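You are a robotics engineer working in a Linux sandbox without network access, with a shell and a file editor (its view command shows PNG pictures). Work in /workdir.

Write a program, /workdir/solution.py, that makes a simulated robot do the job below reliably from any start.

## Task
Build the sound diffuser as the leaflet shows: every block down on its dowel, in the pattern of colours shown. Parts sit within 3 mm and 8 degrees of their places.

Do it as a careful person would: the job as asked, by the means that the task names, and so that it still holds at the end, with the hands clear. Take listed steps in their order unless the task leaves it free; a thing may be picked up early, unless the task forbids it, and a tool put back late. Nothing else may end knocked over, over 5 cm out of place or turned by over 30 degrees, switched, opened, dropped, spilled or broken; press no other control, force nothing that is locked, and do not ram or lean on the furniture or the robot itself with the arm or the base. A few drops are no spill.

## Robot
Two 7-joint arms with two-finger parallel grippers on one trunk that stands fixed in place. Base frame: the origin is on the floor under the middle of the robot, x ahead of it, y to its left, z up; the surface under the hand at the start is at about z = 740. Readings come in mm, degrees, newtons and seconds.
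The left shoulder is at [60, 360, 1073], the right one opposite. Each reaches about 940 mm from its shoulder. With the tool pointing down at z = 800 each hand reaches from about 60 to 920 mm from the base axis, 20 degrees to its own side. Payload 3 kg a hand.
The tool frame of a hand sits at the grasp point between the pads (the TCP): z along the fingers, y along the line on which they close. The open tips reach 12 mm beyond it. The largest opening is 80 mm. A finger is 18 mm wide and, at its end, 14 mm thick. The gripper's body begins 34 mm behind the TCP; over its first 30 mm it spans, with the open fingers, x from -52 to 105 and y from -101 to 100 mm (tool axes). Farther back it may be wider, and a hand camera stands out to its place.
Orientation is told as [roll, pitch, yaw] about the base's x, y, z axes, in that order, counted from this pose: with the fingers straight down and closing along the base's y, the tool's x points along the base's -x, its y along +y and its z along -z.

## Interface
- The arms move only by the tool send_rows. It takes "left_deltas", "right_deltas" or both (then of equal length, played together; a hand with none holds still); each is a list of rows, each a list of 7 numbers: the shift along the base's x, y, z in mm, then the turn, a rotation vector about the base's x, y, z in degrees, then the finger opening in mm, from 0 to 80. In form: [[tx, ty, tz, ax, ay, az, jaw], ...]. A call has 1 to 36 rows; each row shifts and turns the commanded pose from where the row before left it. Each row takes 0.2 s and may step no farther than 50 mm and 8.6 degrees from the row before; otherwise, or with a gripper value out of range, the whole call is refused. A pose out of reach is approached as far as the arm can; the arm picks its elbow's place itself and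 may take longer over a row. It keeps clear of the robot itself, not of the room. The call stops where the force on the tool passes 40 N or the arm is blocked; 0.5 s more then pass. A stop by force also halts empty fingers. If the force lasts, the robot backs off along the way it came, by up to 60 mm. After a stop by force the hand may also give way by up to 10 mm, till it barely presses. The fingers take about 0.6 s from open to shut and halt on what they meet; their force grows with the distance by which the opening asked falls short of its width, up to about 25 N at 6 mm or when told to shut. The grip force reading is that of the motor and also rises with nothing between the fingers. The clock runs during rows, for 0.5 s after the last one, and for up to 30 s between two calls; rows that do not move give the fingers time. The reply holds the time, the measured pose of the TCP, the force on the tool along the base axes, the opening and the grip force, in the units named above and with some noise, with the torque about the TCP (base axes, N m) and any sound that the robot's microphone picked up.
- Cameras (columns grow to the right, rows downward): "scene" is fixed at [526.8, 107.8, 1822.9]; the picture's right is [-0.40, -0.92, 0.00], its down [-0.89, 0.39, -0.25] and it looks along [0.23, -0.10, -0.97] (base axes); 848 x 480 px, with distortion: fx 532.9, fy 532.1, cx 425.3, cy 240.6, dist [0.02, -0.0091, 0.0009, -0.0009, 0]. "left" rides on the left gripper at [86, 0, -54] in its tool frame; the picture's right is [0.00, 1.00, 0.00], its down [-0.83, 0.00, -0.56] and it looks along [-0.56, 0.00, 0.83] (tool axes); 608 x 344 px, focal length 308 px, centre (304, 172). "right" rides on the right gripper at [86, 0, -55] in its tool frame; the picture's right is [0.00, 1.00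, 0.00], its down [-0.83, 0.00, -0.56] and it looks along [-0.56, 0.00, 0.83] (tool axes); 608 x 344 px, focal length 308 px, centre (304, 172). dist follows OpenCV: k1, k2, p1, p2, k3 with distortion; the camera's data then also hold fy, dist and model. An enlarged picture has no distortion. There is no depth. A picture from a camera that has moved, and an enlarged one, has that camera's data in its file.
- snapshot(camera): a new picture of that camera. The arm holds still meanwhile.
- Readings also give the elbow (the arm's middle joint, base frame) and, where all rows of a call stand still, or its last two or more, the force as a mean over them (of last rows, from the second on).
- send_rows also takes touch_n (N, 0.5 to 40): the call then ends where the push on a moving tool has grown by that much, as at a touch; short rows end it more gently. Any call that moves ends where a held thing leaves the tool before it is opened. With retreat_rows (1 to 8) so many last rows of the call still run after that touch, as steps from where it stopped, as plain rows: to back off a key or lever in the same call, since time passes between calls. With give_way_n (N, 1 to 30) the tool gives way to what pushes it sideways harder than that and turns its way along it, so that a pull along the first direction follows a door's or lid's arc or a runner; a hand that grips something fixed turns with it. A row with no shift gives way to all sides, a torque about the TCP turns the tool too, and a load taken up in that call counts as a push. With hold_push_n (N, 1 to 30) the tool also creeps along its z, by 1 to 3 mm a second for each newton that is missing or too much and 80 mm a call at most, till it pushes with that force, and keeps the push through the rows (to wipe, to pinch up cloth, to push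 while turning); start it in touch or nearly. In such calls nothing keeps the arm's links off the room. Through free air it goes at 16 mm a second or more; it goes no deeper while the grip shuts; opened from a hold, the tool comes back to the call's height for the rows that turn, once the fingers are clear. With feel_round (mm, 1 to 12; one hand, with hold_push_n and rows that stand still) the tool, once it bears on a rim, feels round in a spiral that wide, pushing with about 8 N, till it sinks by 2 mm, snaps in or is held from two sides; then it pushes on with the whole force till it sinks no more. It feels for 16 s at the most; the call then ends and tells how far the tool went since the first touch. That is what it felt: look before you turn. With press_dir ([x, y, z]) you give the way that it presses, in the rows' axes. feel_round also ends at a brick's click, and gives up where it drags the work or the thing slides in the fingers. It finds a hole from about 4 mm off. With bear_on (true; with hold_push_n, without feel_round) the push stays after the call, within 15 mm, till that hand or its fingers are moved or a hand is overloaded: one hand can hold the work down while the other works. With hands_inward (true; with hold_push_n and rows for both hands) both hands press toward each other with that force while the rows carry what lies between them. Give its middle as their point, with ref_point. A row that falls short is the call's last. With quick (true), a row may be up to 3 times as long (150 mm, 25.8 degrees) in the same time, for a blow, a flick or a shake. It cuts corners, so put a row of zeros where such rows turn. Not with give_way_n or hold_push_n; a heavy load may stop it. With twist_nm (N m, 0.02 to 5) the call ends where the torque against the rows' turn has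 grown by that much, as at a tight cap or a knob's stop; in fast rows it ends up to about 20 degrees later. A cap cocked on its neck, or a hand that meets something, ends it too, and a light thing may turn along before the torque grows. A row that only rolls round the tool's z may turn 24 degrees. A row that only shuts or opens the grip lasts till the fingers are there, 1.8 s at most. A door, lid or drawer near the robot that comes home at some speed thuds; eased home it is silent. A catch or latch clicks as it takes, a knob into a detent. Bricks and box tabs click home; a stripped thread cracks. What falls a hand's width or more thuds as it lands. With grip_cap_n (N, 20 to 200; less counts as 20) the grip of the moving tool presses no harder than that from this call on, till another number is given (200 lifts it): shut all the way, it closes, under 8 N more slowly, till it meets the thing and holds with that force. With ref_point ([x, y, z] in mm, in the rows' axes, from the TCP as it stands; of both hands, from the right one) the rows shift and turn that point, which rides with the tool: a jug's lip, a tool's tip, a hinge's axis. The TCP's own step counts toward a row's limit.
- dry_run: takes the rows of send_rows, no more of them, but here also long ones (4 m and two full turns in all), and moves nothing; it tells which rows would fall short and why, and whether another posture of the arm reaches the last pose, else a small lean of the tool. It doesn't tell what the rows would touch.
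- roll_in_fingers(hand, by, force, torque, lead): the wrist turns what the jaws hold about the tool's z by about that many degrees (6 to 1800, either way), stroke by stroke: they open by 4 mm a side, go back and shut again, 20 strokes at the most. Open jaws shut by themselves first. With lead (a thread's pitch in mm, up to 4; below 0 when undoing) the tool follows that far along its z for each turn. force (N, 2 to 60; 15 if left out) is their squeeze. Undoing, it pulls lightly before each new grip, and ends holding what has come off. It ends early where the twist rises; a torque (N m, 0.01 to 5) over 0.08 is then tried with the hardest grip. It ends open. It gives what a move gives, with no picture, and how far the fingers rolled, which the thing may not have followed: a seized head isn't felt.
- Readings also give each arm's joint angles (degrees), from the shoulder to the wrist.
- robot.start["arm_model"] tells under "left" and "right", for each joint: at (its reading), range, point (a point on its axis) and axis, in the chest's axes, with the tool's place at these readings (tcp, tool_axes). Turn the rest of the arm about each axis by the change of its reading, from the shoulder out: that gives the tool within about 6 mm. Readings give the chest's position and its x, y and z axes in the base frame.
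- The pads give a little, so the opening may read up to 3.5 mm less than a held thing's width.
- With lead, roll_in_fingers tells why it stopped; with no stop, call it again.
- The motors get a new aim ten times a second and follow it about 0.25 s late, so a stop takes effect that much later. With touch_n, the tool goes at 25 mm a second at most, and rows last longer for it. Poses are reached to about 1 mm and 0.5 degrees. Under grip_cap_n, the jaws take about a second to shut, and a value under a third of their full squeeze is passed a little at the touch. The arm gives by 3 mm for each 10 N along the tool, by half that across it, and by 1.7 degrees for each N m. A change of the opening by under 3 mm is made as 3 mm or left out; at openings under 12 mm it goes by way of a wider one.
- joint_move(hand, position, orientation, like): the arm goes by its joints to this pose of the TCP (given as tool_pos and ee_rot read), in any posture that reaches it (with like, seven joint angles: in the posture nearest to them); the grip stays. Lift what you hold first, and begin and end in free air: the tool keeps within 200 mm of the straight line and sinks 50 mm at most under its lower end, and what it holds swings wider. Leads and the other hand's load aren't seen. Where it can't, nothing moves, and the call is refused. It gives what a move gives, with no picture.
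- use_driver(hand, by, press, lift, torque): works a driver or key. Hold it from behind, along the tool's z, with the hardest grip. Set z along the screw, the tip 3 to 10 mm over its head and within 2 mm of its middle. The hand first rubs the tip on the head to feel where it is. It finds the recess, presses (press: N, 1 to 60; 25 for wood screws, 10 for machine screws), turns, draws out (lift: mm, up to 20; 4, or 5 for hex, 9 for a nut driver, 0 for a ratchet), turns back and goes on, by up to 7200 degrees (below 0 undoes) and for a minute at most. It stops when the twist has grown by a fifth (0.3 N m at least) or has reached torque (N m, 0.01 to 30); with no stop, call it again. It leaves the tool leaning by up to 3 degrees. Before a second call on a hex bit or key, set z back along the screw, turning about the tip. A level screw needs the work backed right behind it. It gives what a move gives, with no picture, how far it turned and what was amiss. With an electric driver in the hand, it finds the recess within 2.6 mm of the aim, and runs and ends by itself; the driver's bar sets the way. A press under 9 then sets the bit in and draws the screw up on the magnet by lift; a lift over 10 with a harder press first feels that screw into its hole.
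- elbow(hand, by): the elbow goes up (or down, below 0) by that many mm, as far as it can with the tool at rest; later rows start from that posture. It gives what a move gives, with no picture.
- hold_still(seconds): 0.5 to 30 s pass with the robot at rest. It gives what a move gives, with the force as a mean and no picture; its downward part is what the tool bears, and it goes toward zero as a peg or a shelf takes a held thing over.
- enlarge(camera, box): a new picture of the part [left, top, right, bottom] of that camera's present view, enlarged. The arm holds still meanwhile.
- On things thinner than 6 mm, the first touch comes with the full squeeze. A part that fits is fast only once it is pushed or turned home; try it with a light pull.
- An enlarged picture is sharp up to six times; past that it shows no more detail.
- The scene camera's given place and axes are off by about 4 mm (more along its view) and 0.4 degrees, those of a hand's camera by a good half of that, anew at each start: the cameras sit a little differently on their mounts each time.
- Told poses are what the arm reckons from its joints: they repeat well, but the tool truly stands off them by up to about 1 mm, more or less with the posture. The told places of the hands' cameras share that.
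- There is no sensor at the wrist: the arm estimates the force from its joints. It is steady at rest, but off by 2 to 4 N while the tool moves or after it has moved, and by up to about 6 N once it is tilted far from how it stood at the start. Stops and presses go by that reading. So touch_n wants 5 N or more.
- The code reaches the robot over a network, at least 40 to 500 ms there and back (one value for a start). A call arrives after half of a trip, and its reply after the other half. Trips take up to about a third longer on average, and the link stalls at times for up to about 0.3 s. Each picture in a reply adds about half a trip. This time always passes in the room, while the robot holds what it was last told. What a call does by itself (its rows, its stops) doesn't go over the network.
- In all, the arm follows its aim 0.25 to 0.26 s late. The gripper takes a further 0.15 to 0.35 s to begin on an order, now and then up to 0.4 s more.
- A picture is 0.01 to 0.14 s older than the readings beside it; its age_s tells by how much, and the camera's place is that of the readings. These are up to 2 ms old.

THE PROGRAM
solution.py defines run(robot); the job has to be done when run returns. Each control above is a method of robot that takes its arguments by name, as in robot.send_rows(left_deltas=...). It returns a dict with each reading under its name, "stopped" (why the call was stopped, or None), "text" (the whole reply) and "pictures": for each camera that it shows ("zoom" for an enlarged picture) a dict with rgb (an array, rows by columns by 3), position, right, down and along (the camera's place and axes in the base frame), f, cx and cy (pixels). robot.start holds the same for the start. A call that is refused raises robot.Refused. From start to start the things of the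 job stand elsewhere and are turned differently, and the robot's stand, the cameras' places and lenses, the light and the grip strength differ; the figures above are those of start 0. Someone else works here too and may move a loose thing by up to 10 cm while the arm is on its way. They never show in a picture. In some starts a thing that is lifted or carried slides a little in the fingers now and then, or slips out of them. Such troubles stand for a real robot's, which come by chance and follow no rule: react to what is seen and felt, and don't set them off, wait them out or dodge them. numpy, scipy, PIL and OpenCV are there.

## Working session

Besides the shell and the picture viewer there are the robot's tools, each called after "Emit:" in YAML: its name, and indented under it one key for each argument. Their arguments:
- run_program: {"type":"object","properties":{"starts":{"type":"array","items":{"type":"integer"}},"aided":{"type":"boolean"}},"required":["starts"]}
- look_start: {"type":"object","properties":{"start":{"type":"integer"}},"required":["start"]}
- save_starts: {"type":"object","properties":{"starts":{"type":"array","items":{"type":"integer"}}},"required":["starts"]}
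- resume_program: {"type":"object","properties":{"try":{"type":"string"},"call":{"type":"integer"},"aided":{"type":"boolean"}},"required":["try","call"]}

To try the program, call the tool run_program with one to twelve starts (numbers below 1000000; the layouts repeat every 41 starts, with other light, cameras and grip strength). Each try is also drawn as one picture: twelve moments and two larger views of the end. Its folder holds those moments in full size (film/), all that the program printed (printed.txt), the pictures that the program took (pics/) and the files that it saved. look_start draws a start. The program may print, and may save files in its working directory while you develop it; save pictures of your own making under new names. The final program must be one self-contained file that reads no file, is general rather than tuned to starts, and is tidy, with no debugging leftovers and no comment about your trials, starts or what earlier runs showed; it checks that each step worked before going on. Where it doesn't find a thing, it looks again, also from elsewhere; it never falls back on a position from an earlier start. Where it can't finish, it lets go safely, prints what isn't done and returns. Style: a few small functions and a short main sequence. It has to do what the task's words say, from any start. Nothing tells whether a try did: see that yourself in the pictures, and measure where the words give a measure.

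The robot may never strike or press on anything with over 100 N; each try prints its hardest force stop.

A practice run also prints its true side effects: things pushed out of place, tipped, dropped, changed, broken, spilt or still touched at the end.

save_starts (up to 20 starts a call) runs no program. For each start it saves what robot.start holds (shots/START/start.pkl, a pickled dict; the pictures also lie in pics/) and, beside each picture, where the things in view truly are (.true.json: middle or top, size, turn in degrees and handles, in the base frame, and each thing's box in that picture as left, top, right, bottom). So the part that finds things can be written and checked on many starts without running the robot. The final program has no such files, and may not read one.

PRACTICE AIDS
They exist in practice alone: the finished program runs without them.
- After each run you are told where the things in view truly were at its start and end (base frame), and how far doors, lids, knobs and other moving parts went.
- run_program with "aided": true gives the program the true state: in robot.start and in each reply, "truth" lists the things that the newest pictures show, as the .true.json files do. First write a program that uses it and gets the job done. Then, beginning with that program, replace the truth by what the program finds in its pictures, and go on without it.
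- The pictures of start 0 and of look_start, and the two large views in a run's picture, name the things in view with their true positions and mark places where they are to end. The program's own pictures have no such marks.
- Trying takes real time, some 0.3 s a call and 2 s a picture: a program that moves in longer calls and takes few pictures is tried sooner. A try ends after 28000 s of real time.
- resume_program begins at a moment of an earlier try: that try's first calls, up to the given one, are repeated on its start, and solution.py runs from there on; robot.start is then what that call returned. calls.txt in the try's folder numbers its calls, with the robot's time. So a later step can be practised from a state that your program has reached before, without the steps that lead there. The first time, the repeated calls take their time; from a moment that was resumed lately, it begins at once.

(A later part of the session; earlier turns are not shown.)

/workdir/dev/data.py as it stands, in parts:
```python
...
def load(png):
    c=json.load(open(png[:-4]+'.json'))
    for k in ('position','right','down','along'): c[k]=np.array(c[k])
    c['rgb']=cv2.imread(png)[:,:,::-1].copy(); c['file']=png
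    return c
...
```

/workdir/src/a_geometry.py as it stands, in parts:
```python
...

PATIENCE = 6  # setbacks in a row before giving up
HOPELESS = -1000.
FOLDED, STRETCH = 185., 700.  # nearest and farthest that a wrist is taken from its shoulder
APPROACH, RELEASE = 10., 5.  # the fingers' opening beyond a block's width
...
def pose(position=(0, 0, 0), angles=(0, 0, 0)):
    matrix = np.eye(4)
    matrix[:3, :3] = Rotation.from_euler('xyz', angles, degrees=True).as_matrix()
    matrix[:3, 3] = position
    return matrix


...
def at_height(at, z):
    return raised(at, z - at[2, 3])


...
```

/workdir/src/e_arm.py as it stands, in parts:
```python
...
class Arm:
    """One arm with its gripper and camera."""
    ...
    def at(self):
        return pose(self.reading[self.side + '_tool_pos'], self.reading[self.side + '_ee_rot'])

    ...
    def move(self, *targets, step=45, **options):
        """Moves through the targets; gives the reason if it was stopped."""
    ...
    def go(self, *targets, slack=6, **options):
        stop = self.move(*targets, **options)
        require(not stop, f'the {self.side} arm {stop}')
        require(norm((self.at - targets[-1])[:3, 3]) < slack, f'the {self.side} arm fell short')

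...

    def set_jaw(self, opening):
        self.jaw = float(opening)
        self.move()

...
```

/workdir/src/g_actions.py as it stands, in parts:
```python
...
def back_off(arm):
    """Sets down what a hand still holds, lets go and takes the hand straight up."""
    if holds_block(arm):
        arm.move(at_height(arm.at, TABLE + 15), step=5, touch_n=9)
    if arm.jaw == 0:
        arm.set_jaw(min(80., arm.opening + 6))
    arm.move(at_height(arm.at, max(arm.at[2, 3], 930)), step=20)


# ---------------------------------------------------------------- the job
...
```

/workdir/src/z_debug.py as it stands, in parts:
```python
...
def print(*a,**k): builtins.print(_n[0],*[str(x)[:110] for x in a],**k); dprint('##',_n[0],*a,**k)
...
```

```bash
cd /workdir && cat src/b_pictures.py src/d_leaflet.py
```

```text
# ---------------------------------------------------------------- pictures

def camera_pose(picture):
    at = np.eye(4)
    at[:3] = np.array([picture[key] for key in ('right', 'down', 'along', 'position')]).T
    return at


def table_grey(rgb):
    pixels = cv2.GaussianBlur(rgb[:250].astype(np.float32), (0, 0), 1).reshape(-1, 3) + 3
    red, blue = -np.diff(np.log(pixels)).T
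    plain = (abs(red) < .25) & (abs(blue) < .25) & (red - blue > -.2) & (pixels.max(1) > 45)
    return np.median(pixels[plain], 0)


def colour_costs(rgb, grey):
    log = np.log((rgb + 3) / grey)
    tone = np.concatenate([-np.diff(log), log.max(-1, keepdims=True)], -1)
    return {name: (((tone - mean) / spread) ** 2).sum(-1) + 2 * np.log(spread).sum()
            for name, (mean, spread) in PALETTE.items()}


class View:
    """A hand camera's picture, with its geometry and a colour name for each pixel."""

    def __init__(self, picture, camera, hand, opening, grey):
        self.hand, self.eye, self.focal, self.grey = hand, camera[:3, 3], picture['f'], grey
        lens = [[self.focal, 0, picture['cx'] - .5], [0, self.focal, picture['cy'] - .5], [0, 0, 1]]
        self.matrix = lens @ inv(camera)[:3]
        self.fingers = moved(finger_boxes(opening, 2), hand)
        self.rgb = cv2.GaussianBlur(picture['rgb'].astype(np.float32), (0, 0), .7)
        self.light = cv2.GaussianBlur((picture['rgb'] / np.float32(255)) ** 2, (0, 0), .7)
        costs = colour_costs(cv2.GaussianBlur(self.rgb, (0, 0), .7), grey)
        self.labels = np.argmin(list(costs.values()), 0).astype(np.uint8)
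        self.labels[self.covered(self.fingers)] = UNSEEN

    def project(self, points):
        image = points @ self.matrix[:, :3].T + self.matrix[:, 3]
        return image[..., :2] / np.maximum(image[..., 2:], 1)

    def rays(self, pixels):
        return unit(np.insert(pixels, 2, 1, -1) @ inv(self.matrix[:, :3]).T)

    def covered(self, boxes):
        mask = np.zeros_like(self.labels)
        for box in boxes:
            cv2.fillConvexPoly(mask, cv2.convexHull(self.project(box.corners).round().astype(np.int32)), 1)
        return mask > 0

    def shows(self, kinds):
        return np.isin(self.labels, [list(PALETTE).index(kind) for kind in kinds])

    def shows_at(self, points, kinds):
        pixels = self.project(points)
        columns, rows = pixels[self.inside(pixels)].round().astype(int).T
        return np.isin(self.labels[rows, columns], [list(PALETTE).index(kind) for kind in kinds])

    def inside(self, pixels):
        return ((pixels > 4) & (pixels < np.array(self.labels.shape[::-1]) - 5)).all(-1)


def ray_depths(eye, points, boxes):
    """How far from the eye the ray to each point enters each box."""
    at, half = np.array([box.at for box in boxes]), np.array([box.half for box in boxes])
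    start = np.einsum('mji,mj->mi', at[:, :3, :3], eye - at[:, :3, 3])
    way = np.einsum('mji,nj->nmi', at[:, :3, :3], unit(points - eye)) + 1e-9
    a, b = (-half - start) / way, (half - start) / way
    near, far = np.minimum(a, b).max(2), np.maximum(a, b).min(2)
    return np.where((near < far) & (near > 0), near, np.inf)


def outline(box, view):
    """Points and outward normals along the silhouette of a box with rounded edges."""
    eye, core = apply(inv(box.at), view.eye), box.half - box.radius
    step = 4 * norm(eye) / view.focal
    points, normals = [np.zeros((0, 3))], [np.zeros((0, 3))]
    for k, s, t in itertools.product(range(3), (-1, 1), (-1, 1)):
        i, j = (k + 1) % 3, (k + 2) % 3
        if (s * eye[i] > core[i]) != (t * eye[j] > core[j]):
            normal, edge = np.zeros(3), np.zeros((int(2 * core[k] / step), 3))
            normal[[i, j]] = eye[j] - t * core[j], s * core[i] - eye[i]
            normal = unit(normal) * np.sign(s * normal[i] + t * normal[j])
            edge[:, [i, j]] = s * core[i], t * core[j]
            edge[:, k] = (np.arange(len(edge)) - (len(edge) - 1) / 2) * step
            points.append(edge + normal * box.radius)
            normals.append(np.tile(normal, (len(edge), 1)))
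    return apply(box.at, np.vstack(points)), np.vstack(normals) @ box.at[:3, :3].T


def visible_outline(view, parts, others):
    """The outline points of the parts that stand out against something else."""
    outlines = [outline(box, view) for box in parts]
    owner = np.repeat(np.arange(len(parts)), [len(points) for points, _ in outlines])
    points, normals = map(np.vstack, zip(*outlines))
    boxes = parts + others + view.fingers
    kinds = np.array([box.kind for box in boxes])
    depth = norm(points - view.eye, axis=1)
    aside = normals * (2.5 * depth / view.focal)[:, None]
    inner, outer = (ray_depths(view.eye, points + s * aside, boxes) for s in (-1, 1))
    outer[np.arange(len(points)), owner] = np.inf
    distinct = (kinds[outer.argmin(1)] != kinds[owner]) | np.isinf(outer.min(1))
    keep = (inner.argmin(1) == owner) & (outer.min(1) > depth - 4) & distinct
    keep &= view.inside(view.project(points))
    return points[keep], normals[keep]


def edge_profiles(view, points, normals, reach):
    """Direction across the outline at each point, and the contrast there by half pixels."""
    pixels = view.project(points)
    along = unit(view.project(points + .1 * np.cross(normals, unit(points - view.eye))) - pixels)
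    across = along[:, ::-1] * (1, -1)
    line = pixels[:, None] + np.arange(-reach - 1, reach + 1.1, .5)[:, None] * across[:, None]
    light = sum(cv2.remap(view.light, (line + t * along[:, None]).astype(np.float32), None,
                          cv2.INTER_LINEAR, borderMode=cv2.BORDER_REPLICATE) for t in (-2, 0, 2)) / 3
    change = (light[:, 4:] - light[:, :-4]) / (cv2.blur(light, (25, 1))[:, 2:-2] + .03)
    return across, norm(change - change.mean(2, keepdims=True) / 2, axis=2)


def coarse_step(slopes, profiles, reach):
    """Random search for the step that brings the most outline points on to edges."""
    random, step, free = np.random.default_rng(0), np.zeros(6), abs(slopes).max(0) > 1e-3
    for spread in (1.3, .6, .3, .12):
        soft = cv2.GaussianBlur(profiles / (profiles + .15), (0, 0), max(1.5, spread * reach / 5),
                                sigmaY=.01)
        tries = np.vstack([step, step + random.normal(size=(2000, 6)) * spread * free])
        index = np.clip(np.rint(2 * (slopes @ tries.T + reach)).astype(int), 0, 4 * reach)
        scores = np.take_along_axis(soft, index, 1).mean(0) - .002 * (tries ** 2).sum(1)
        step = tries[scores.argmax()]
    return step


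def fine_step(slopes, profiles, reach, so_far):
    """Robust least squares on the strongest edges; also the share of points that lie on one."""
    index = np.clip(profiles.argmax(1), 1, profiles.shape[1] - 2)
    a, b, c = (profiles[np.arange(len(index)), index + k] for k in (-1, 0, 1))
    offset = (index + np.clip((a - c) / (2 * (a - 2 * b + c) - 1e-9), -.5, .5)) / 2 - reach
    strength, step = b * (b >= np.maximum(a, c)), np.zeros(6)
    for scale in (reach / 2, reach / 3, .5, .5):
        weight = 4 * strength ** 2 / (strength ** 2 + .01)
        weighted = slopes.T * weight / (1 + ((offset - slopes @ step) / scale) ** 2) ** 2
        step = np.linalg.solve(weighted @ slopes + np.eye(6), weighted @ offset - so_far)
    return step, np.mean((strength > .05) & (abs(offset - slopes @ step) < 1.2))


def fit(views, parts, at, doubt, others=(), reach=10):
    """Pose of a body, guessed as `at` give or take `doubt`, and how well its edges match."""
    change, support = np.zeros(6), 0.

    def posed(units):
        return at @ pose(*(units * doubt).reshape(2, 3))

    for stage, search in enumerate((reach, 4, 2, 2)):
        now, slopes, profiles = posed(change), [], []
        nudges = [posed(change + .01 * axis) @ inv(now) for axis in np.eye(6)]
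        for view in views:
            points, normals = visible_outline(view, moved(parts, now), list(others))
            if len(points):
                across, profile = edge_profiles(view, points, normals, search)
                shifts = [view.project(apply(n, points)) - view.project(points) for n in nudges]
                slopes.append(100 * (shifts * across).sum(2).T)
                profiles.append(profile)
        if sum(map(len, slopes)) < 12:
            return at, 0.
        if stage == 0:
            step = coarse_step(np.vstack(slopes), np.vstack(profiles), search)
        else:
            step, support = fine_step(np.vstack(slopes), np.vstack(profiles), search, change)
        change = change + step
    return posed(change), support


def true_mount(pictures, mount, grey):
    """The camera's place on the hand, corrected by where it sees the open fingers' pads."""
    views = [View(picture, mount, np.eye(4), 80, grey) for picture in pictures]
    for view in views:
        view.fingers = [span('pad', (-12, -40, -17), (18, 40, 8))]
    pads = [span('pad', (-6.3, s * 30, -12), (13.5, s * 51.3, 2.6), .1) for s in (-1, 1)]
    guesses = [pose(depth * mount[:3, 2]) for depth in range(-9, 10, 3)]
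    error, support = max((fit(views, pads, guess, (2, 2, 2, 0, 0, 0), reach=24) for guess in guesses),
                         key=lambda result: result[1])
    require(support > .5, 'the fingers do not show clearly')
    return inv(error) @ mount
def quadrilaterals(view):
    """Dark four-sided outlines on a bright ground, corners clockwise from a long side."""
    light = view.rgb.mean(2)
    dark = (light < .55 * cv2.dilate(light, np.ones((41, 41)))).astype(np.uint8)
    for contour in cv2.findContours(dark, cv2.RETR_LIST, cv2.CHAIN_APPROX_NONE)[0]:
        if cv2.contourArea(contour) > 700:
            filled = cv2.drawContours(np.zeros_like(dark), [contour], 0, 1, cv2.FILLED)
            size = int(cv2.contourArea(contour) ** .5 / 4) | 1
            core = cv2.findNonZero(cv2.morphologyEx(filled, cv2.MORPH_OPEN, np.ones((size, size))))
            if core is not None and len(core) > 700:
                corners = np.float32(cv2.approxPolyN(cv2.convexHull(core), 4)).reshape(-1, 2)
                if len(corners) == 4:
                    sides = norm(corners - np.roll(corners, -1, 0), axis=1)
                    yield from (np.roll(corners, -k - sides.argmax(), 0) for k in (0, 2))


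def read_panel(view, corners):
    """Colours of a drawing of the frame from above, and how poorly it fits being one."""
    outer = np.float32([(-1, 1), (1, 1), (1, -1), (-1, -1)] * FRAME_HALF)
    to_picture = cv2.getPerspectiveTransform(outer, corners)

    def sample(points):
        pixels = cv2.perspectiveTransform(np.float32(points), to_picture)
        return cv2.remap(view.rgb, pixels, None, cv2.INTER_LINEAR, borderMode=cv2.BORDER_REPLICATE)

    spots = np.array(list(itertools.product((-1, 0, 1), repeat=2)))
    paper = np.median(sample([[(x, FRAME_HALF[1] + 14) for x in (-100, -60, 60, 100)]])[0], 0)
    hanger = np.median(sample([6 * spots + (0, FRAME_HALF[1] + 10)])[0], 0)
    cells = sample([8 * spots + cell_pose(cell, 0)[:2, 3] for cell in CELLS])
    costs = colour_costs(cells, paper * (.5, .52, .55))
    costs = np.array([costs[colour].mean(1) for colour in HEIGHT])
    pattern = {cell: list(HEIGHT)[index] for cell, index in zip(CELLS, costs.argmin(0))}
    marked = hanger[2] / paper[2] < .7 * hanger[0] / paper[0] and len(set(pattern.values())) > 2
    return costs.min(0).max() if marked else np.inf, pattern, corners, paper


def find_panel(view):
    return min((read_panel(view, corners) for corners in quadrilaterals(view)),
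               key=lambda reading: reading[0], default=(np.inf, None, None, None))


def leaflet_box(view, corners, paper):
    """The leaflet as an obstacle, from where its sheet stands on the table."""
    def on_table(pixels):
        rays = view.rays(pixels)
        return view.eye + rays * (TABLE - view.eye[2]) / np.minimum(rays[:, 2:], -.05)

    sheet = (abs(np.log((view.rgb + 3) / paper)) < .2).all(2).astype(np.uint8)
    patches = cv2.connectedComponents(cv2.morphologyEx(sheet, cv2.MORPH_CLOSE, np.ones((5, 5))))[1]
    around = cv2.polylines(np.zeros_like(sheet), [np.int32(corners)], True, 1, 11) & sheet
    rows, columns = np.nonzero(patches == np.bincount(patches[around > 0]).argmax())
    ground = on_table(np.c_[columns, rows].astype(float))
    facing = max(map(turned, range(-20, 21)),
                 key=lambda turn: np.sum(ground @ turn[:3, 0] < (ground @ turn[:3, 0]).min() + 10))
    ground = apply(inv(facing), ground)
    foot = np.percentile(ground[:, 0], .2)
    sides = ground[ground[:, 0] < foot + 25, 1]
    lean = facing @ pose((foot, 0, TABLE), (0, 12, 0))
    return moved([span('leaflet', (0, sides.min(), 0), (150, sides.max(), 340))], lean)[0]
```

```bash
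cd /workdir && cat src/c_finding.py; cat dev/t_plans.py; cat dev/env.py; cat dev/brief.sh
```

```text
# ---------------------------------------------------------------- finding things

def overhead(views, z, kinds, ignore=()):
    """Map of how far the views agree that the plane at height z shows one of these colours."""
    plane = np.array([[0, MAP_STEP, MAP[0, 0, 0]], [MAP_STEP, 0, MAP[0, 0, 1]], [0, 0, z], [0, 0, 1]])
    total = np.zeros((*MAP.shape[:2], 2), np.float32)
    for view in views:
        seen = (view.labels != UNSEEN) & ~view.shows(ignore)
        layers = cv2.warpPerspective(np.dstack([view.shows(kinds), seen]).astype(np.float32),
                                     view.matrix @ plane, MAP.shape[1::-1], flags=cv2.WARP_INVERSE_MAP)
        slant = ((MAP - view.eye[:2]) ** 2).sum(2) / (view.eye[2] - z) ** 2
        total += layers / (1 + slant[..., None]) ** 2
    return total[..., 0] / (total[..., 1] + .01)


def matches(inner, outer, half, yaws, least):
    """Places and yaws, best first, of a rectangle filled in one map and bordered in another."""
    size = int((norm(half) + 10) / MAP_STEP)
    grid = (np.indices((2 * size + 1,) * 2).transpose(1, 2, 0) - size) * MAP_STEP
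    scores = []
    for yaw in yaws:
        beyond = (abs(grid @ turned(yaw)[:2, :2]) - half).max(2)
        masks = beyond < -2, (beyond > 2) & (beyond < 8)
        scores.append(sum(cv2.filter2D(layer, -1, (mask / mask.sum()).astype(np.float32))
                          for layer, mask in zip((inner, outer), masks)))
    best, turn = np.max(scores, 0), np.argmax(scores, 0)
    while best.max() > least:
        index = np.unravel_index(best.argmax(), best.shape)
        yield MAP[index], yaws[turn[index]]
        best[norm(MAP - MAP[index], axis=2) < 30] = -1


def share(views, box, kinds, others=()):
    """How much of what is visible of a box has one of these colours."""
    points = apply(box.at, np.random.default_rng(0).uniform(-.85, .85, (150, 3)) * box.half)
    hits = []
    for view in views:
        free = ray_depths(view.eye, points, [box, *others, *view.fingers]).argmin(1) == 0
        hits += list(view.shows_at(points[free], kinds))
    return np.mean(hits) if hits else 0.


def stands_out(views, block, others):
    """How much of a block's outline has another colour just outside it."""
    hits = []
    for view in views:
        points, normals = visible_outline(view, [block], others)
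        aside = normals * (3.5 * norm(block.centre - view.eye) / view.focal)
        hits += list(~view.shows_at(points + aside, [block.kind]))
    return np.mean(hits) if hits else 0.


def find_trays(views):
    felt = (overhead(views, TRAY_FLOOR, ['felt'], HEIGHT) > .5).astype(np.uint8)
    felt = cv2.morphologyEx(felt, cv2.MORPH_OPEN, np.ones((5, 5)))
    felt = cv2.morphologyEx(felt, cv2.MORPH_CLOSE, np.ones((15, 15)))
    trays = []
    for contour in cv2.findContours(felt, cv2.RETR_EXTERNAL, cv2.CHAIN_APPROX_NONE)[0]:
        centre, size, yaw = cv2.minAreaRect(np.float32(MAP[contour[:, 0, 1], contour[:, 0, 0]]))
        if min(size) > 120:
            half = np.append(np.array(size) / 2 + 10, TRAY_FLOOR - TABLE)
            trays.append(Box('tray', pose((*centre, TABLE), (0, 0, yaw)), half))
    return trays


def find_ground(views):
    """Map of where a block can stand: bare table or felt all round."""
    bare = overhead(views, TABLE + 4, ['table', 'paper', 'felt']) > .7
    return cv2.erode(bare.astype(np.uint8), cv2.getStructuringElement(cv2.MORPH_ELLIPSE, (25, 25)),
                     borderValue=0) > 0


def level(point, trays):
    """Height of the surface at a point of the table."""
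    inside = any((abs(apply(inv(t.at), (*point[:2], TABLE))) < t.half).all() for t in trays)
    return TRAY_FLOOR if inside else TABLE


def find_frame(views, placed, *guesses):
    """The frame's pose; its brass hanger tells which way round it lies."""
    wood = overhead(views, TABLE + FLOOR_TOP + 4, HEIGHT)
    border = overhead(views, TABLE + FLOOR_TOP + 4, ['rim']) - wood
    for place, yaw in itertools.islice(matches(wood, border, FRAME_HALF - RIM, range(0, 180, 3), .3), 3):
        guesses += tuple(pose((*place, TABLE), (0, 0, yaw + flip)) for flip in (0, 180))
    hanger = span('hanger', (-12, FRAME_HALF[1] + 4, 3), (12, FRAME_HALF[1] + 20, 5))
    parts, found = frame_boxes(placed), []
    for guess in guesses:
        at, support = fit(views, parts, guess, (4, 4, 0, 0, 0, 2))
        brass = share(views, moved([hanger], at)[0], ['brass', 'orange'], moved(parts, at))
        if support > .4 and (brass > .25 or placed):
            found.append((support + brass / 3, at))
    require(found, 'the frame is not in sight')
    return max(found, key=lambda entry: entry[0])[1]


def aim_error(views, frame):
    """A camera's turn about the TCP, from how its pictures from opposite sides miss the frame."""
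    turns = []
    for view in views:
        parts = moved(frame_boxes({}), inv(view.hand) @ frame)
        at, support = fit([view], parts, view.hand, (0, 0, 0, .4, .4, .4))
        if support > .6:
            turns.append(angles_of(inv(view.hand) @ at))
    return pose(angles=np.mean(turns, 0)) if len(turns) > 2 else np.eye(4)


def standing_guesses(views, colour, trays):
    taller = [other for other in HEIGHT if HEIGHT[other] > HEIGHT[colour]]
    solid = np.minimum(overhead(views, TABLE + 4 + HEIGHT[colour], [colour], taller),
                       overhead(views, TRAY_FLOOR + 4, HEIGHT))
    for place, yaw in matches(solid, -solid, np.full(2, WIDTH / 2), range(0, 90, 9), .35):
        yield block_at(colour, pose((*place, level(place, trays) + HEIGHT[colour] / 2), (0, 0, yaw)))


def refit(views, block, doubt, others=(), reach=10):
    """The block laid on its edges in the views; doubt is along the base's axes."""
    spot = pose(block.centre)
    at, support = fit(views, moved([block], inv(spot)), spot, doubt, others, reach)
    return moved([block], at @ inv(spot))[0], support


def likeliest(views, guesses, doubt, others, least_contrast=0.):
    """How sure the best of some guesses at one block is once it is fitted, and that block."""
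    block, support = max((refit(views, guess, doubt, others, 6) for guess in guesses),
                         key=lambda result: result[1])
    contrast = max(stands_out(views, block, others), least_contrast)
    return support * share(views, block, [block.kind], others) * contrast, block


def still_there(views, block, others):
    sureness, seen = likeliest(views, [block], (3, 3, 0, 0, 0, 5), others)
    return sureness > SURE and norm(seen.centre - block.centre) < 6


def looks_seated(views, block, others):
    """False where the block's colour is not in its place, or its edges show it standing proud."""
    seen, support = refit(views, block, (.5, .5, 6, 0, 0, 1), others, 16)
    proud = support > .6 and seen.centre[2] - block.centre[2] > 5
    return not proud and share(views, block, [block.kind], others) > .15


def apart(block, others):
    return gaps(block.at[None], moved([block], inv(block.at)), others).min()


def find_standing(views, wanted, trays, fixed):
    """The blocks that stand on the table and the trays, tall ones first as they hide the others."""
    blocks = []
    for colour in reversed(HEIGHT):
        guesses = [g for g in standing_guesses(views, colour, trays) if apart(g, fixed + blocks) > -8]
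        rated = [likeliest(views, [guess, replace(guess, at=guess.at @ turned(45))], (3, 3, 0, 0, 0, 10),
                           fixed + blocks + [g for g in guesses if norm(g.centre - guess.centre) > 45])
                 for guess in guesses]
        found = []
        for sureness, block in sorted(rated, key=lambda entry: -entry[0]):
            if sureness > SURE and len(found) < wanted[colour] and apart(block, fixed + blocks + found) > -4:
                found.append(block)
        blocks += found
    return blocks


def evidence(view, colour, known):
    """Per pixel: 1 for this colour where no known thing explains it, below 0 for anything else."""
    shown = view.shows([colour])
    score = np.where(shown, 1, np.where(view.shows(['table', 'felt', 'paper']), -1, -.3))
    score[view.covered(known + view.fingers) & ~shown] = 0
    score[view.covered(box for box in known if box.kind == colour)] = 0
    return cv2.GaussianBlur(score, (0, 0), 1.5)


def nearest(image, pixels):
    """The image's values at the pixels; 0 outside it."""
    columns, rows = np.moveaxis((pixels + 1.5).clip(0, np.add(image.shape[::-1], 1)).astype(int), -1, 0)
    return np.pad(image, 1)[rows, columns]


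def agreement(views, scores, points):
    """The mean evidence at each point over the views that take it in."""
    total, count = 0, 1
    for view, score in zip(views, scores):
        pixels = view.project(points)
        total, count = total + nearest(score, pixels), count + view.inside(pixels)
    return total / count


def stray_spots(views, colour, known, near):
    """Places, likeliest first, where a block of this colour may be in any attitude."""
    points = np.stack([np.insert(MAP[::3, ::3], 2, z, 2) for z in np.arange(TABLE + 12, TABLE + 150, 9)])
    solid = agreement(views, [evidence(view, colour, known) for view in views], points)
    score = uniform_filter(solid, 3) - uniform_filter(solid, (3, 13, 13)).clip(0) - (points[..., 2] - TABLE) / 600
    if near is not None:
        score -= norm(points[..., :2] - near[:2], axis=-1).clip(50, 300) / 500
    while True:
        spot = points[np.unravel_index(score.argmax(), score.shape)]
        score[norm(points[..., :2] - spot[:2], axis=-1) < 70] = -np.inf
        yield spot


def strange_edges(view, known):
    """Edges that no known thing explains, as complex numbers at twice the angle of their slope."""
    detail = (view.light - cv2.GaussianBlur(view.light, (0, 0), 2)) / (cv2.blur(view.light, (9, 9)) + .03)
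    slope = cv2.Sobel(detail, -1, 1, 0) + 1j * cv2.Sobel(detail, -1, 0, 1)
    edges = (slope ** 2).sum(2) / ((abs(slope) ** 2).sum(2) + .1)
    lines = np.vstack([view.project(box.corners)[EDGES] for box in known]).round().astype(np.int32)
    edges[cv2.polylines(view.covered(view.fingers).astype(np.uint8), lines, False, 1, 3) > 0] = 0
    return edges


def edge_agreement(view, edges, corners):
    """How well the twelve edges of each box run along those of a picture."""
    start, end = np.moveaxis(view.project(corners)[:, EDGES], 2, 0)
    across = ((end - start) @ (1j, 1)) ** 2
    return (nearest(edges, np.linspace(start, end, 5)[1:4]).mean(0) * across / (abs(across) + 50)).real.mean(1)


def stray_guesses(views, colour, spot, known):
    """Blocks near the spot, in any attitude, that keep to the colour and the edges in all the views."""
    scores, edges = zip(*((evidence(view, colour, known), strange_edges(view, known)) for view in views))
    random, shape, poses = np.random.default_rng(0), block_at(colour, np.eye(4)), pose(spot)[None]
    hull = np.array(list(itertools.product((-.9, 0, .9), repeat=3))) * shape.half
    for count, shift, turn, blur in ((60000, 25, 180, 4), (100, 5, 12, 3), (100, 4, 8, 2), (100, 2, 5, 1.5),
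                                     (100, 1, 3, 1)):
        nudges = np.tile(np.eye(4), (len(poses) * count, 1, 1))
        nudges[:, :3, 3] = random.normal(0, shift, (len(nudges), 3))
        nudges[:, :3, :3] = Rotation.from_rotvec(random.normal(0, turn, (len(nudges), 3)), True).as_matrix()
        nudges[::count] = np.eye(4)
        tries = poses.repeat(count, 0) @ nudges
        points, corners = (p @ tries[:, :3, :3].transpose(0, 2, 1) + tries[:, None, :3, 3]
                           for p in (hull, shape.corners))
        rating = agreement(views, scores, points).mean(1) - (TABLE - points[..., 2].min(1)).clip(0) / 20
        for view, found in zip(views, edges):
            rating += 2 * blur * edge_agreement(view, gaussian_filter(found, blur), corners) / len(views)
        best = rating.reshape(60, -1).argmax(1) + np.arange(60) * (len(rating) // 60)
        poses = tries[best[rating[best].argsort()[::-1]]]
    guesses = []
    for block in (block_at(colour, at) for at in poses):
        if all(norm(block.corners[:, None] - other.corners, axis=2).min(1).mean() > 4 for other in guesses):
            guesses.append(block)
    return guesses[:8]


def hole_sign(views, block, others):
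    """Above 0 where the underside is seen to have the hole, below 0 where it is seen plain."""
    ring = np.array([turned(angle)[:3, 0] for angle in range(0, 360, 45)])
    points = apply(block.at, np.vstack([2 * ring, 11 * ring]) - (0, 0, block.half[2]))
    signs = [0]
    for view in views:
        facing = unit(points[0] - view.eye) @ block.at[:3, 2]
        free = ray_depths(view.eye, points, [block, *others, *view.fingers]).argmin(1) == 0
        pixels = view.project(points)
        if facing > .3 and free.all() and view.inside(pixels).all():
            light = view.rgb[tuple(pixels.round().astype(int).T[::-1])].sum(1) + 10
            signs.append(facing * (.85 - np.sort(light[:8])[2] / np.median(light[8:])))
    return sum(signs)


def find_stray(views, colour, spot, known):
    """The block near the spot, its z axis pointing away from its hole, or None."""
    least_contrast = .7 if colour == 'cream' else 0.  # it may lie on the frame's floor, which looks the same
    guesses = stray_guesses(views, colour, spot, known)
    sureness, block = likeliest(views, guesses, (2, 2, 2, 5, 5, 5), known, least_contrast)
    resting = -7 < apart(block, [box for box in known if box.kind != 'dowel'] + [TABLE_TOP]) < 15
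    if sureness < SURE or not resting:
        return None
    ways = [block, replace(block, at=block.at @ pose(angles=(180, 0, 0)))]
    return max(ways, key=lambda way: hole_sign(views, way, known) + way.at[2, 2] / 100)


from env import *
class R: 
    start={s+k:v for s in ('left','right') for k,v in (('_tool_pos',[500,0,1000]),('_ee_rot',[0,0,0]))}
def six(m): return np.r_[m[:3,3], angles_of(m)]
def table_of(run):
    V=views_of(run); t=Table(); nominal=pose((-85.68,0,54.31),(145.78,0,90)); P=pics(run); c=P[6]
    v=View(c,camera_pose(c),camera_pose(c)@inv(nominal),80,table_grey(P[3]['rgb']))
    m,t.pattern,q,paper=find_panel(v); t.leaflet=leaflet_box(v,q,paper)
    t.trays=find_trays(V); t.middle=np.mean([x.centre[1] for x in t.trays]); t.frame=find_frame(V,{}); t.ground=find_ground(V)
    t.blocks=find_standing(V,dict(cream=5,orange=5,blue=4,brown=4),t.trays,[t.leaflet,frame_body(t.frame)])
    return t
if __name__=='__main__':
  for run in RUNS:
    f=f'/workdir/dev/tab_{start_of(run)}.pkl'
    if not os.path.exists(f): pickle.dump(table_of(run),open(f,'wb'))
    t=pickle.load(open(f,'rb')); arms=[Arm(R,'left'),Arm(R,'right')]; t0=time.time()
    def do(p):
        t.blocks.remove(p.block)
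        if p.cell is None: t.blocks.append(replace(p.block,at=p.target))
        else: t.placed[p.cell]=p.block.kind
        g=six(p.grip); print(('%s%s'%(p.arm.side[0].upper(),p.block.kind[:2]))+('*' if p.cell is None else '')+('/%.0f'%g[4] if abs(g[4])>1 else '')+('x%.0f'%g[0] if abs(g[0])>1 else '')+'(%.0f)'%p.score,end=' ')
    shift,way=plan_pull(t,arms); print(start_of(run),len(t.blocks),'mid %.0f'%t.middle,t.frame[:2,3].round(),shift,len(way),end=' ')
    lane=[frame_body(at) for at in along(t.frame,shift)]
    for b in way:
        while b in t.blocks: do(best_plan(t,arms,[b],free_spots(t,b,lane),lane))
    if shift.any():
        a,g=plan_rim_grip(t,arms,shift); print('grip',a and (a.side,g[:2,3]))
        if a: t.frame=pose(shift)@t.frame
    for _ in range(30):
        if not t.empty_cells(): break
        try: do(next_plan(t,arms))
        except Setback as e: print(e); break
    print('%.0fs'%(time.time()-t0))
import glob,sys,pickle,time
sys.path.insert(0,'/workdir/dev')
exec(compile(''.join(open(f).read() for f in sorted(glob.glob('/workdir/src/[a-y]_*.py'))),'/workdir/dev/_all.py','exec'))
open('/workdir/dev/_all.py','w').write(''.join(open(f).read() for f in sorted(glob.glob('/workdir/src/[a-y]_*.py'))))
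from data import load,pics,truth
np.set_printoptions(precision=2,suppress=True,linewidth=200)
def mount_of(s,side):
    d=pickle.load(open(f'/workdir/shots/{s}/start.pkl','rb'))
    return inv(pose(d[side+'_tool_pos'],d[side+'_ee_rot']))@camera_pose(d['pictures'][side]),d['pictures'][side]
def draw(view,p,col=(0,255,0),k=2,im=None,gamma=.7):
    if im is None: im=cv2.resize((255*(view.rgb[:,:,::-1]/255)**gamma).astype(np.uint8),None,fx=k,fy=k,interpolation=cv2.INTER_CUBIC)
    for u in view.project(p): cv2.circle(im,tuple(np.round((u+.5)*k*8-4).astype(int).tolist()),8,col,-1,cv2.LINE_AA,3)
    return im
import re,os
def run_mount(run,side):
    c=load(f'{run}/pics/000_{side}.png'); return c
def start_hand(run,side):
    s=int(run.rsplit('start',1)[1])
    return None
def views_of(run,n=6):
    """views of a recorded run, the hand pose guessed from the nominal mount"""
    nominal=pose((-85.68,0,54.31),(145.78,0,90)); P=pics(run); out=[]; fix={}; grey={}
    for c in P[:n]:
        side='left' if 'left' in c['file'] else 'right'
        if side not in fix:
            grey[side]=table_grey(c["rgb"]); fix[side]=true_mount([p for p in P[:n] if side in p["file"]],nominal,grey[side])
        hand=camera_pose(c)@inv(nominal); out.append(View(c,hand@fix[side],hand,80,grey[side])); out[-1].pic=c
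    return out
RUNS=sorted(glob.glob('/workdir/runs/009_*'))
def start_of(run): return int(run.rsplit('start',1)[1])
def call_pics(run):
    calls=[int(l.split()[0]) for l in open(run+'/calls.txt') if l.split()[-1] in('snapshot','enlarge') and l.split()[0].isdigit()]
    files=[p for p in sorted(glob.glob(run+'/pics/*.png'),key=lambda p:int(os.path.basename(p).split('_')[0])) if not os.path.basename(p).startswith('000') and os.path.exists(p[:-4]+'.json')]
    return dict(zip(calls,files))
_cp={}
def load_view(run,n):
    if run not in _cp: _cp[run]=call_pics(run)
    matrix,hand,opening,grey=pickle.load(open(f'{run}/view_{n:04d}.pkl','rb'))
    c=load(_cp[run][n]); f=c['f']
    lens=np.array([[f,0,c['cx']-.5],[0,f,c['cy']-.5],[0,0,1]]); cam=inv(np.vstack([inv(lens)@matrix,[0,0,0,1]]))
    v=View(c,cam,hand,opening,grey); v.pic=c; v.cam=cam; v.opening=opening; v.n=n
    return v
def boxes(bs): return [Box(*b) for b in bs]
def load_fit(run,n,kind):
    parts,at,doubt,others,reach=pickle.load(open(f'{run}/fit_{n:04d}_{kind}.pkl','rb'))
    return load_view(run,n),boxes(parts),at,doubt,boxes(others),reach
def six(m): return np.r_[m[:3,3], angles_of(m)]
#!/bin/bash
# brief.sh run : the log without routine lines
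grep -v "^   fit\|^SEATED\|^SETTLE [0-9]* [12] True\|^$\|^br \|^bl \|^or \|^cr \|^MOUNT\|^AIM\|^PULL.*\[0 0 0\]" $1/log.txt | awk '/^  mv/ && !/left the tool|reach|thud|blocked|limit/ {next} {print}' | sed 's/ wall [0-9]*//; s/(array//; s/  */ /g; s/\.[ ,]/ /g; s/stopped in row [0-9]* ([a-z]* hand): //' | cut -c1-${2:-200}
```

```bash
cd /workdir && ls runs | tail -20; dev/brief.sh runs/019_start12 220 | grep -n "##\|limit\|reach" | head -40; grep -c . runs/019_start12/calls.txt; python3 - <<'E'
import pickle
d=pickle.load(open('shots/0/start.pkl','rb'))
for s in ('left','right'):
    m=d['arm_model'][s]; print(type(m), m.keys() if hasattr(m,'keys') else len(m))
    print(m)
print([k for k in d])
E
```

```text
012_start1
013_start0
014_start2
014_start3
015_start3
015_start4
015_start5
015_start6
016_start5
016_start7
017_start5
018_start5
018_start7
018_start8
018_start9
019_start10
019_start11
019_start12
019_start13
020_start13
12:## 91 Setback: a cream block slipped out.
24:## 195 Setback: the right arm the held thing left the tool; the commanded pose is now the measured one.
30:## 235 Setback: the right arm the held thing left the tool; the commanded pose is now the measured one.
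38:## 306 Setback: a orange block slipped out.
52:## 409 Setback: the left arm the held thing left the tool; the commanded pose is now the measured one.
58:## 450 Setback: the left arm the held thing left the tool; the commanded pose is now the measured one.
64:## 491 Setback: a orange block slipped out.
70:## 532 Setback: the left arm the held thing left the tool; the commanded pose is now the measured one.
81:## 615 Setback: a orange block slipped out.
87: mv 665 l t1953 [753.6 250.1 792.5 -23.2 -1.3 -1.8] err [0 0 0.] F [0.8, 1.4, 2.5] w 0.0 the force on the tool passed its limit a ['stops so far: 1, the hardest at 40 N']
88:## 665 Setback: the fingers missed a orange block.
104:## 810 Setback: a blue block slipped out.
111:## 882 Setback: a blue block slipped out.
122:## 983 Setback: the left arm the held thing left the tool; the commanded pose is now the measured one.
128:## 1025 Setback: the left arm the held thing left the tool; the commanded pose is now the measured one.
135: mv 1073 l t3012 [501.8 129.4 924.7 0.4 -26.9 -63.2] err [-78.2 0.4 0.7] F [0.1, 0.2, 0.8] w 79.7 ['left hand out of reach, approached as far as the arm can: row 13 (row 13: joint 3, 6 at its end (1 is at the shoulder); 
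136: mv 1075 l t3013 [501.9 129.2 923.5 0.4 -26.9 -63.6] err [14.8 -6.9 11 ] F [0.2, 0.5, 1.2] w 79.7 ['left hand out of reach, approached as far as the arm can: row 1 (row 1: joint 3, 6 at its end (1 is at the shoulder); sh
137: mv 1077 l t3014 [499.5 132 922.6 0.8 -25.9 -64.2] err [ 19.5 -97 10.1] F [2.2, -1.1, 2.4] w 79.7 ['left hand out of reach, approached as far as the arm can: row 1 (row 1: joint 3, 6 at its end (1 is at the shoulder); sh
138:## 1077 Setback: the left arm fell short.
139: mv 1080 l t3017 [497.8 132.8 929.5 1.2 -26.2 -64.4] err [-102.2 -253 -245.5] F [2.8, 0.4, 0.1] w 79.7 ['left hand out of reach, approached as far as the arm can: row 1 (row 1: joint 3, 6 at its end (1 is at the shoulder
140:## 1080 Setback: the left arm fell short.
141: mv 1083 l t3019 [498.4 139.1 934.6 1.6 -25.2 -63.1] err [ -81.6 -246.7 -215.4] F [1.9, -0.3, 0.2] w 79.7 ['left hand out of reach, approached as far as the arm can: row 1 (row 1: joint 3, 6 at its end (1 is at the shoul
142:## 1083 Setback: the left arm fell short.
143: mv 1086 l t3022 [498.5 141.3 936.2 1.6 -24.5 -62.1] err [ -61.5 -244.5 -238.8] F [1.1, -1.5, 0.1] w 79.7 ['left hand out of reach, approached as far as the arm can: row 1 (row 1: joint 3, 6 at its end (1 is at the shoul
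144:## 1086 Setback: the left arm fell short.
145:## 1088 Not done Cells (row, column) without their block: [(0, 2), (0, 4)]
146:## 1088 cpu 1020
1088
<class 'dict'> dict_keys(['at', 'range', 'point', 'axis', 'slides', 'tcp', 'tool_axes'])
{'at': [26.45, -0.37, 8.88, 130.09, 0.08, 50.24, 35.3], 'range': [[-164.0, 164.0], [-99.0, 99.0], [-164.0, 164.0], [6.0, 174.0], [-164.0, 164.0], [-33.0, 179.0], [-209.0, 119.0]], 'point': [[60.0, 360.0, 0.0], [60.0, 360.0, 0.0], [58.2, 360.9, 316.0], [125.5, 313.2, 316.5], [409.5, 112.1, 134.5], [409.5, 112.1, 134.5], [481.4, 61.2, 27.6]], 'axis': [[0.0, 0.0, -1.0], [0.4455, 0.8953, 0.0], [0.0058, -0.0029, -1.0], [0.5783, 0.8158, 0.001], [-0.6278, 0.4443, 0.6392], [0.5776, 0.8163, -0.0001], [-0.0004, 0.0004, 1.0]], 'slides': [False, False, False, False, False, False, False], 'tcp': [481.4, 61.1, -72.4], 'tool_axes': [[-1.0, -0.0004, -0.0004], [-0.0004, 1.0, -0.0004], [0.0004, -0.0004, -1.0]]}
<class 'dict'> dict_keys(['at', 'range', 'point', 'axis', 'slides', 'tcp', 'tool_axes'])
{'at': [4.82, -6.22, 2.93, 139.55, 0.45, 46.71, 7.45], 'range': [[-164.0, 164.0], [-99.0, 99.0], [-164.0, 164.0], [6.0, 174.0], [-164.0, 164.0], [-33.0, 179.0], [-209.0, 119.0]], 'point': [[60.0, -360.0, 0.0], [60.0, -360.0, 0.0], [25.9, -362.9, 314.1], [107.1, -351.8, 323.1], [440.1, -307.7, 119.5], [440.1, -307.7, 119.5], [527.3, -296.4, 12.4]], 'axis': [[0.0, 0.0, 1.0], [-0.084, 0.9965, 0.0], [-0.108, -0.0091, 0.9941], [-0.1345, 0.9909, -0.0055], [0.7212, 0.094, -0.6863], [-0.1292, 0.9916, 0.0002], [-0.0009, 0.0, -1.0]], 'slides': [False, False, False, False, False, False, False], 'tcp': [527.2, -296.4, -87.6], 'tool_axes': [[-1.0, 0.0005, 0.0009], [0.0005, 1.0, 0.0], [-0.0009, 0.0, -1.0]]}
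['stopped', 'text', 'time', 'left_tool_pos', 'left_ee_rot', 'left_wrist_force', 'left_wrist_torque', 'left_opening', 'left_gripper_force', 'left_joint angles', 'left_elbow', 'right_tool_pos', 'right_ee_rot', 'right_wrist_force', 'right_wrist_torque', 'right_opening', 'right_gripper_force', 'right_joint angles', 'right_elbow', 'chest position', 'chest axes', 'pictures', 'arm_model']
```

```bash
cd /workdir && grep -n "^PLAN 6[56]\|mv 66[0-9]\|fit 66[0-9]\|^STRAY 6[2-7]\|^PLAN 6[0-9][0-9]" runs/019_start12/log.txt | cut -c1-260; sed -n 655,670p runs/019_start12/calls.txt; grep -n "mv 107[3-7]" runs/019_start12/log.txt | cut -c1-400
```

```text
285:PLAN 607 left orange [767. 378. 776.] -> (1, 0) [675. 186. 782.] lean 0>0 grip [ 0.  24.5  0. ] 0>0 score 8.1 wall 245
295:STRAY 647 orange [720. 228. 770.] 5 or 0.89 [732 239]; (array([732., 239., 765., -92.,  68.,  86.]), 'lean 91', 'hole 0.00 -0.10') 13s
298:PLAN 647 left blue [741. 285. 788.] -> None [396. 192. 780.] lean 0>0 grip [ 0. 31.  0.] 0>0 score 14.5 wall 245
306:PLAN 659 left orange [732. 239. 765.] -> None [480.   3. 768.] lean 91>90 grip [ 12.73 -18.5    0.  ] 23>0 score -72.7 wall 245
307:   fit 661 orange [-0.05  0.46 -0.05  0.    0.    0.13] 0.98
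308:  mv 662 l t1949 [750.3 260.9 819.1 -23.3  -1.   -2. ] err [-0.5 -0.6  0.1] F [1.0, 1.9, 2.4] w 66.6  
309:   fit 663 orange [ 0.39 -0.61 -0.36  0.    0.    0.22] 0.91
310:  mv 664 l t1952 [750.3 245.8 782.5 -23.3  -1.   -2. ] err [-0.2  0.7  0.3] F [0.5, 2.1, 4.1] w 66.6  
311:  mv 665 l t1953 [753.6 250.1 792.5 -23.2  -1.3  -1.8] err [0. 0. 0.] F [0.8, 1.4, 2.5] w 0.0 stopped in row 1 (left hand): the force on the tool passed its limit a ['stops so far: 1, the hardest at 40 N']
313:  mv 666 l t1954 [754.4 250.5 792.5 -23.2  -1.4  -1.7] err [0. 0. 0.] F [0.2, 1.2, 1.5] w 6.0  ['stops so far: 1, the hardest at 40 N']
314:  mv 667 l t1956 [754.  250.4 930.  -23.2  -1.4  -1.7] err [-0.4 -0.1  0. ] F [0.9, -0.7, 1.0] w 6.0  ['stops so far: 1, the hardest at 40 N']
315:  mv 668 r t1957 [ 599.8 -313.9 1050.7   -0.2    0.     0.2] err [ 0.   0.2 -0.2] F [0.0, -0.8, -0.5] w 80.0  ['stops so far: 1, the hardest at 40 N']
316:  mv 669 l t1960 [ 559.9  385.1 1149.6   -0.    34.1    0.1] err [-0.1 -0.7 -0.4] F [1.4, 2.1, 2.4] w 79.6  ['stops so far: 1, the hardest at 40 N']
337:PLAN 697 left orange [732. 229. 760.] -> None [396.  66. 760.] lean 91>90 grip [ 18.  -18.5   0. ] 1>0 score -23.3 wall 245
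655 1920.6 s snapshot
656 1927.2 s send_rows
657 1929.6 s send_rows
658 1930.8 s send_rows
659 1932.0 s send_rows
660 1943.3 s send_rows
661 1943.4 s snapshot
662 1948.8 s send_rows
663 1948.8 s snapshot
664 1951.9 s send_rows
665 1953.3 s send_rows
666 1954.3 s send_rows
667 1956.5 s send_rows
668 1957.3 s send_rows
669 1959.7 s send_rows
670 1959.7 s snapshot
707:  mv 1073 l t3012 [501.8 129.4 924.7   0.4 -26.9 -63.2] err [-78.2   0.4   0.7] F [0.1, 0.2, 0.8] w 79.7  ['left hand out of reach, approached as far as the arm can: row 13 (row 13: joint 3, 6 at its end (1 is at the shoulder); short by 3.0 mm and 4.0 degree', 'stops so far: 1, the hardest at 40 N']
708:  mv 1075 l t3013 [501.9 129.2 923.5   0.4 -26.9 -63.6] err [14.8 -6.9 11. ] F [0.2, 0.5, 1.2] w 79.7  ['left hand out of reach, approached as far as the arm can: row 1 (row 1: joint 3, 6 at its end (1 is at the shoulder); short by 1.0 mm and 5.0 degrees)', 'stops so far: 1, the hardest at 40 N']
709:  mv 1077 l t3014 [499.5 132.  922.6   0.8 -25.9 -64.2] err [ 19.5 -97.   10.1] F [2.2, -1.1, 2.4] w 79.7  ['left hand out of reach, approached as far as the arm can: row 1 (row 1: joint 3, 6 at its end (1 is at the shoulder); short by 11.0 mm and 5.0 degrees', 'stops so far: 1, the hardest at 40 N']
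```

```bash
cd /workdir && python3 - <<'E'
import re
def sub(f,a,b):
    s=open(f).read(); assert s.count(a)==1,(f,a,s.count(a)); open(f,'w').write(s.replace(a,b))
sub('src/a_geometry.py',"PATIENCE = 6  #","PATIENCE = 12  #")
sub('src/a_geometry.py',"FOLDED, STRETCH = 185., 700.","FOLDED, STRETCH = 240., 700.")
sub('src/e_arm.py','''    def set_jaw(self, opening):''','''    def unwind(self):
        """Goes by the joints into an easy posture if one of them is near its end."""
        ends = np.transpose(self.robot.start['arm_model'][self.side]['range'])
        if abs(ends - self.reading[self.side + '_joint angles']).min() < 8:
            self.reading = self.robot.joint_move(hand=self.side, position=[550, 200 * self.sign, 1050],
                                                 orientation=[0, 0, 0], like=[15, 5, 0, 120, 0, 55, 15])

    def set_jaw(self, opening):''')
sub('src/g_actions.py','''    arm.move(at_height(arm.at, max(arm.at[2, 3], 930)), step=20)
''','''    arm.move(at_height(arm.at, max(arm.at[2, 3], 930)), step=20)
    arm.unwind()
''')
E
cat src/[a-y]_*.py > solution.py; cat >> solution.py <<'E'

def run(robot):
    a=Arm(robot,'left'); 
    print(a.reading['left_joint angles'], a.reading['left_tool_pos'], a.reading['left_ee_rot'], a.reading['left_elbow'], 'arm_model' in robot.start)
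    if 'arm_model' not in robot.start:
        robot.start['arm_model']={'left':{'range':[[-164.0, 164.0], [-99.0, 99.0], [-164.0, 164.0], [6.0, 174.0], [-164.0, 164.0], [-33.0, 179.0], [-209.0, 119.0]]}}
    back_off(a)
    print(a.reading['text'])
    a.go(pose((600,400,1050)))
    print(a.reading['text'])
E
(cd dev && timeout 1500 python3 t_plans.py > /tmp/plans.txt 2>&1 &) 
```

```text
(no output)
```

Emit:
resume_program:
  try: "019_start12"
  call: 1077

```text
start 12: the program ran to its end; ended at 3023 s after 3 calls; force stops 1, the hardest at 40 N; side effects: none; picture: runs/021_start12/film.png
truly, at the start (base frame, mm): diffuser frame middle [732.0, 83.0, 755.0], turned -90.0 degrees; cream block middle [667.0, 463.0, 763.0], turned -126.0 degrees; orange block middle [574.0, -323.0, 767.0], turned -48.0 degrees; cream block middle [643.0, 306.0, 763.0], turned 140.0 degrees; blue block middle [839.0, 457.0, 788.0], turned 152.0 degrees; brown block middle [862.0, 393.0, 800.0], turned -96.0 degrees; orange block middle [723.0, -125.0, 775.0], turned -119.0 degrees; orange block middle [767.0, 378.0, 775.0], turned 53.0 degrees; brown block middle [856.0, -219.0, 800.0], turned -85.0 degrees; blue block middle [871.0, -137.0, 788.0], turned 28.0 degrees; cream block middle [562.0, -16.0, 755.0], turned 109.0 degrees; orange block middle [762.0, 464.0, 775.0], turned -141.0 degrees; blue block middle [759.0, -329.0, 788.0], turned 150.0 degrees; blue block middle [741.0, 286.0, 788.0], turned -177.0 degrees; cream block middle [559.0, 288.0, 755.0], turned 99.0 degrees; brown block middle [842.0, -306.0, 800.0], turned -173.0 degrees
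truly, at the end (base frame, mm): diffuser frame middle [686.0, 72.0, 755.0], turned -93.0 degrees; cream block middle [638.0, 177.0, 770.0], turned 179.0 degrees; orange block middle [628.0, -29.0, 782.0], turned -2.0 degrees; cream block middle [711.0, -32.0, 770.0], turned -1.0 degrees; blue block middle [670.0, -30.0, 795.0], turned -3.0 degrees; brown block middle [480.0, 129.0, 792.0], turned 1.0 degrees; orange block middle [672.0, 11.0, 782.0], turned -2.0 degrees; orange block middle [715.0, 50.0, 782.0], turned -2.0 degrees; brown block middle [631.0, 13.0, 807.0], turned -2.0 degrees; blue block middle [633.0, 54.0, 795.0], turned 88.0 degrees; cream block middle [634.0, 95.0, 770.0], turned 177.0 degrees; orange block middle [636.0, 136.0, 782.0], turned 177.0 degrees; blue block middle [675.0, 93.0, 795.0], turned 177.0 degrees; blue block middle [720.0, 174.0, 795.0], turned 177.0 degrees; cream block middle [718.0, 132.0, 770.0], turned -1.0 degrees; brown block middle [842.0, -306.0, 800.0], turned -173.0 degrees
[-151.4, -18.7, 162.7, 121.9, -129.3, -32.9, 87.2] [499.6, 132.0, 922.6] [0.8, -25.9, -64.2] [225.9, 297.0, 1347.2] True
time: 3021.0
left_tool_pos: [550.4, 200.1, 1049.7]
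left_ee_rot: [0.0, -0.3, 0.1]
left_wrist_force: [2.8, 0.0, 0.3]
left_wrist_torque: [0.06, 0.22, -0.13]
left_opening: 79.7
left_gripper_force: 0.0
left_joint angles: [13.5, -4.3, 4.6, 126.9, 0.3, 57.1, 17.9]
left_elbow: [114.9, 340.0, 1394.1]
right_tool_pos: [599.1, -314.2, 1050.6]
right_ee_rot: [-0.1, -0.2, -0.2]
right_wrist_force: [0.3, 1.3, 0.2]
right_wrist_torque: [-0.06, 0.07, 0.01]
right_opening: 79.7
right_gripper_force: 0.1
right_joint angles: [5.8, 0.0, -0.9, 121.7, -0.2, 58.1, 5.2]
right_elbow: [142.1, -353.0, 1389.1]
chest position: [0.0, -0.0, 1072.8]
chest axes: [[1.0, 0.0, -0.0001], [0.0, 1.0, 0.0001], [0.0001, -0.0001, 1.0]]
stops so far: 1, the hardest at 40 N
time: 3022.9
left_tool_pos: [599.4, 399.9, 1050.2]
left_ee_rot: [0.0, 0.2, -0.2]
left_wrist_force: [2.7, 1.4, 0.3]
left_wrist_torque: [-0.21, 0.11, -0.03]
left_opening: 79.7
left_gripper_force: 0.1
left_joint angles: [2.6, 0.2, -6.9, 121.5, 0.0, 58.5, -4.4]
left_elbow: [143.0, 365.9, 1388.9]
right_tool_pos: [599.1, -314.1, 1050.7]
right_ee_rot: [-0.1, -0.2, -0.2]
right_wrist_force: [0.7, 1.6, -1.0]
right_wrist_torque: [-0.12, -0.01, 0.03]
right_opening: 79.7
right_gripper_force: 0.1
right_joint angles: [5.8, 0.0, -0.9, 121.7, -0.2, 58.1, 5.2]
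right_elbow: [142.1, -353.0, 1389.1]
left joints allow a turn about the tool's z of: [200.0, -120.0]
chest position: [-0.1, -0.0, 1072.8]
chest axes: [[1.0, 0.0, 0.0], [0.0, 1.0, 0.0], [0.0, 0.0, 1.0]]
stops so far: 1, the hardest at 40 N
```

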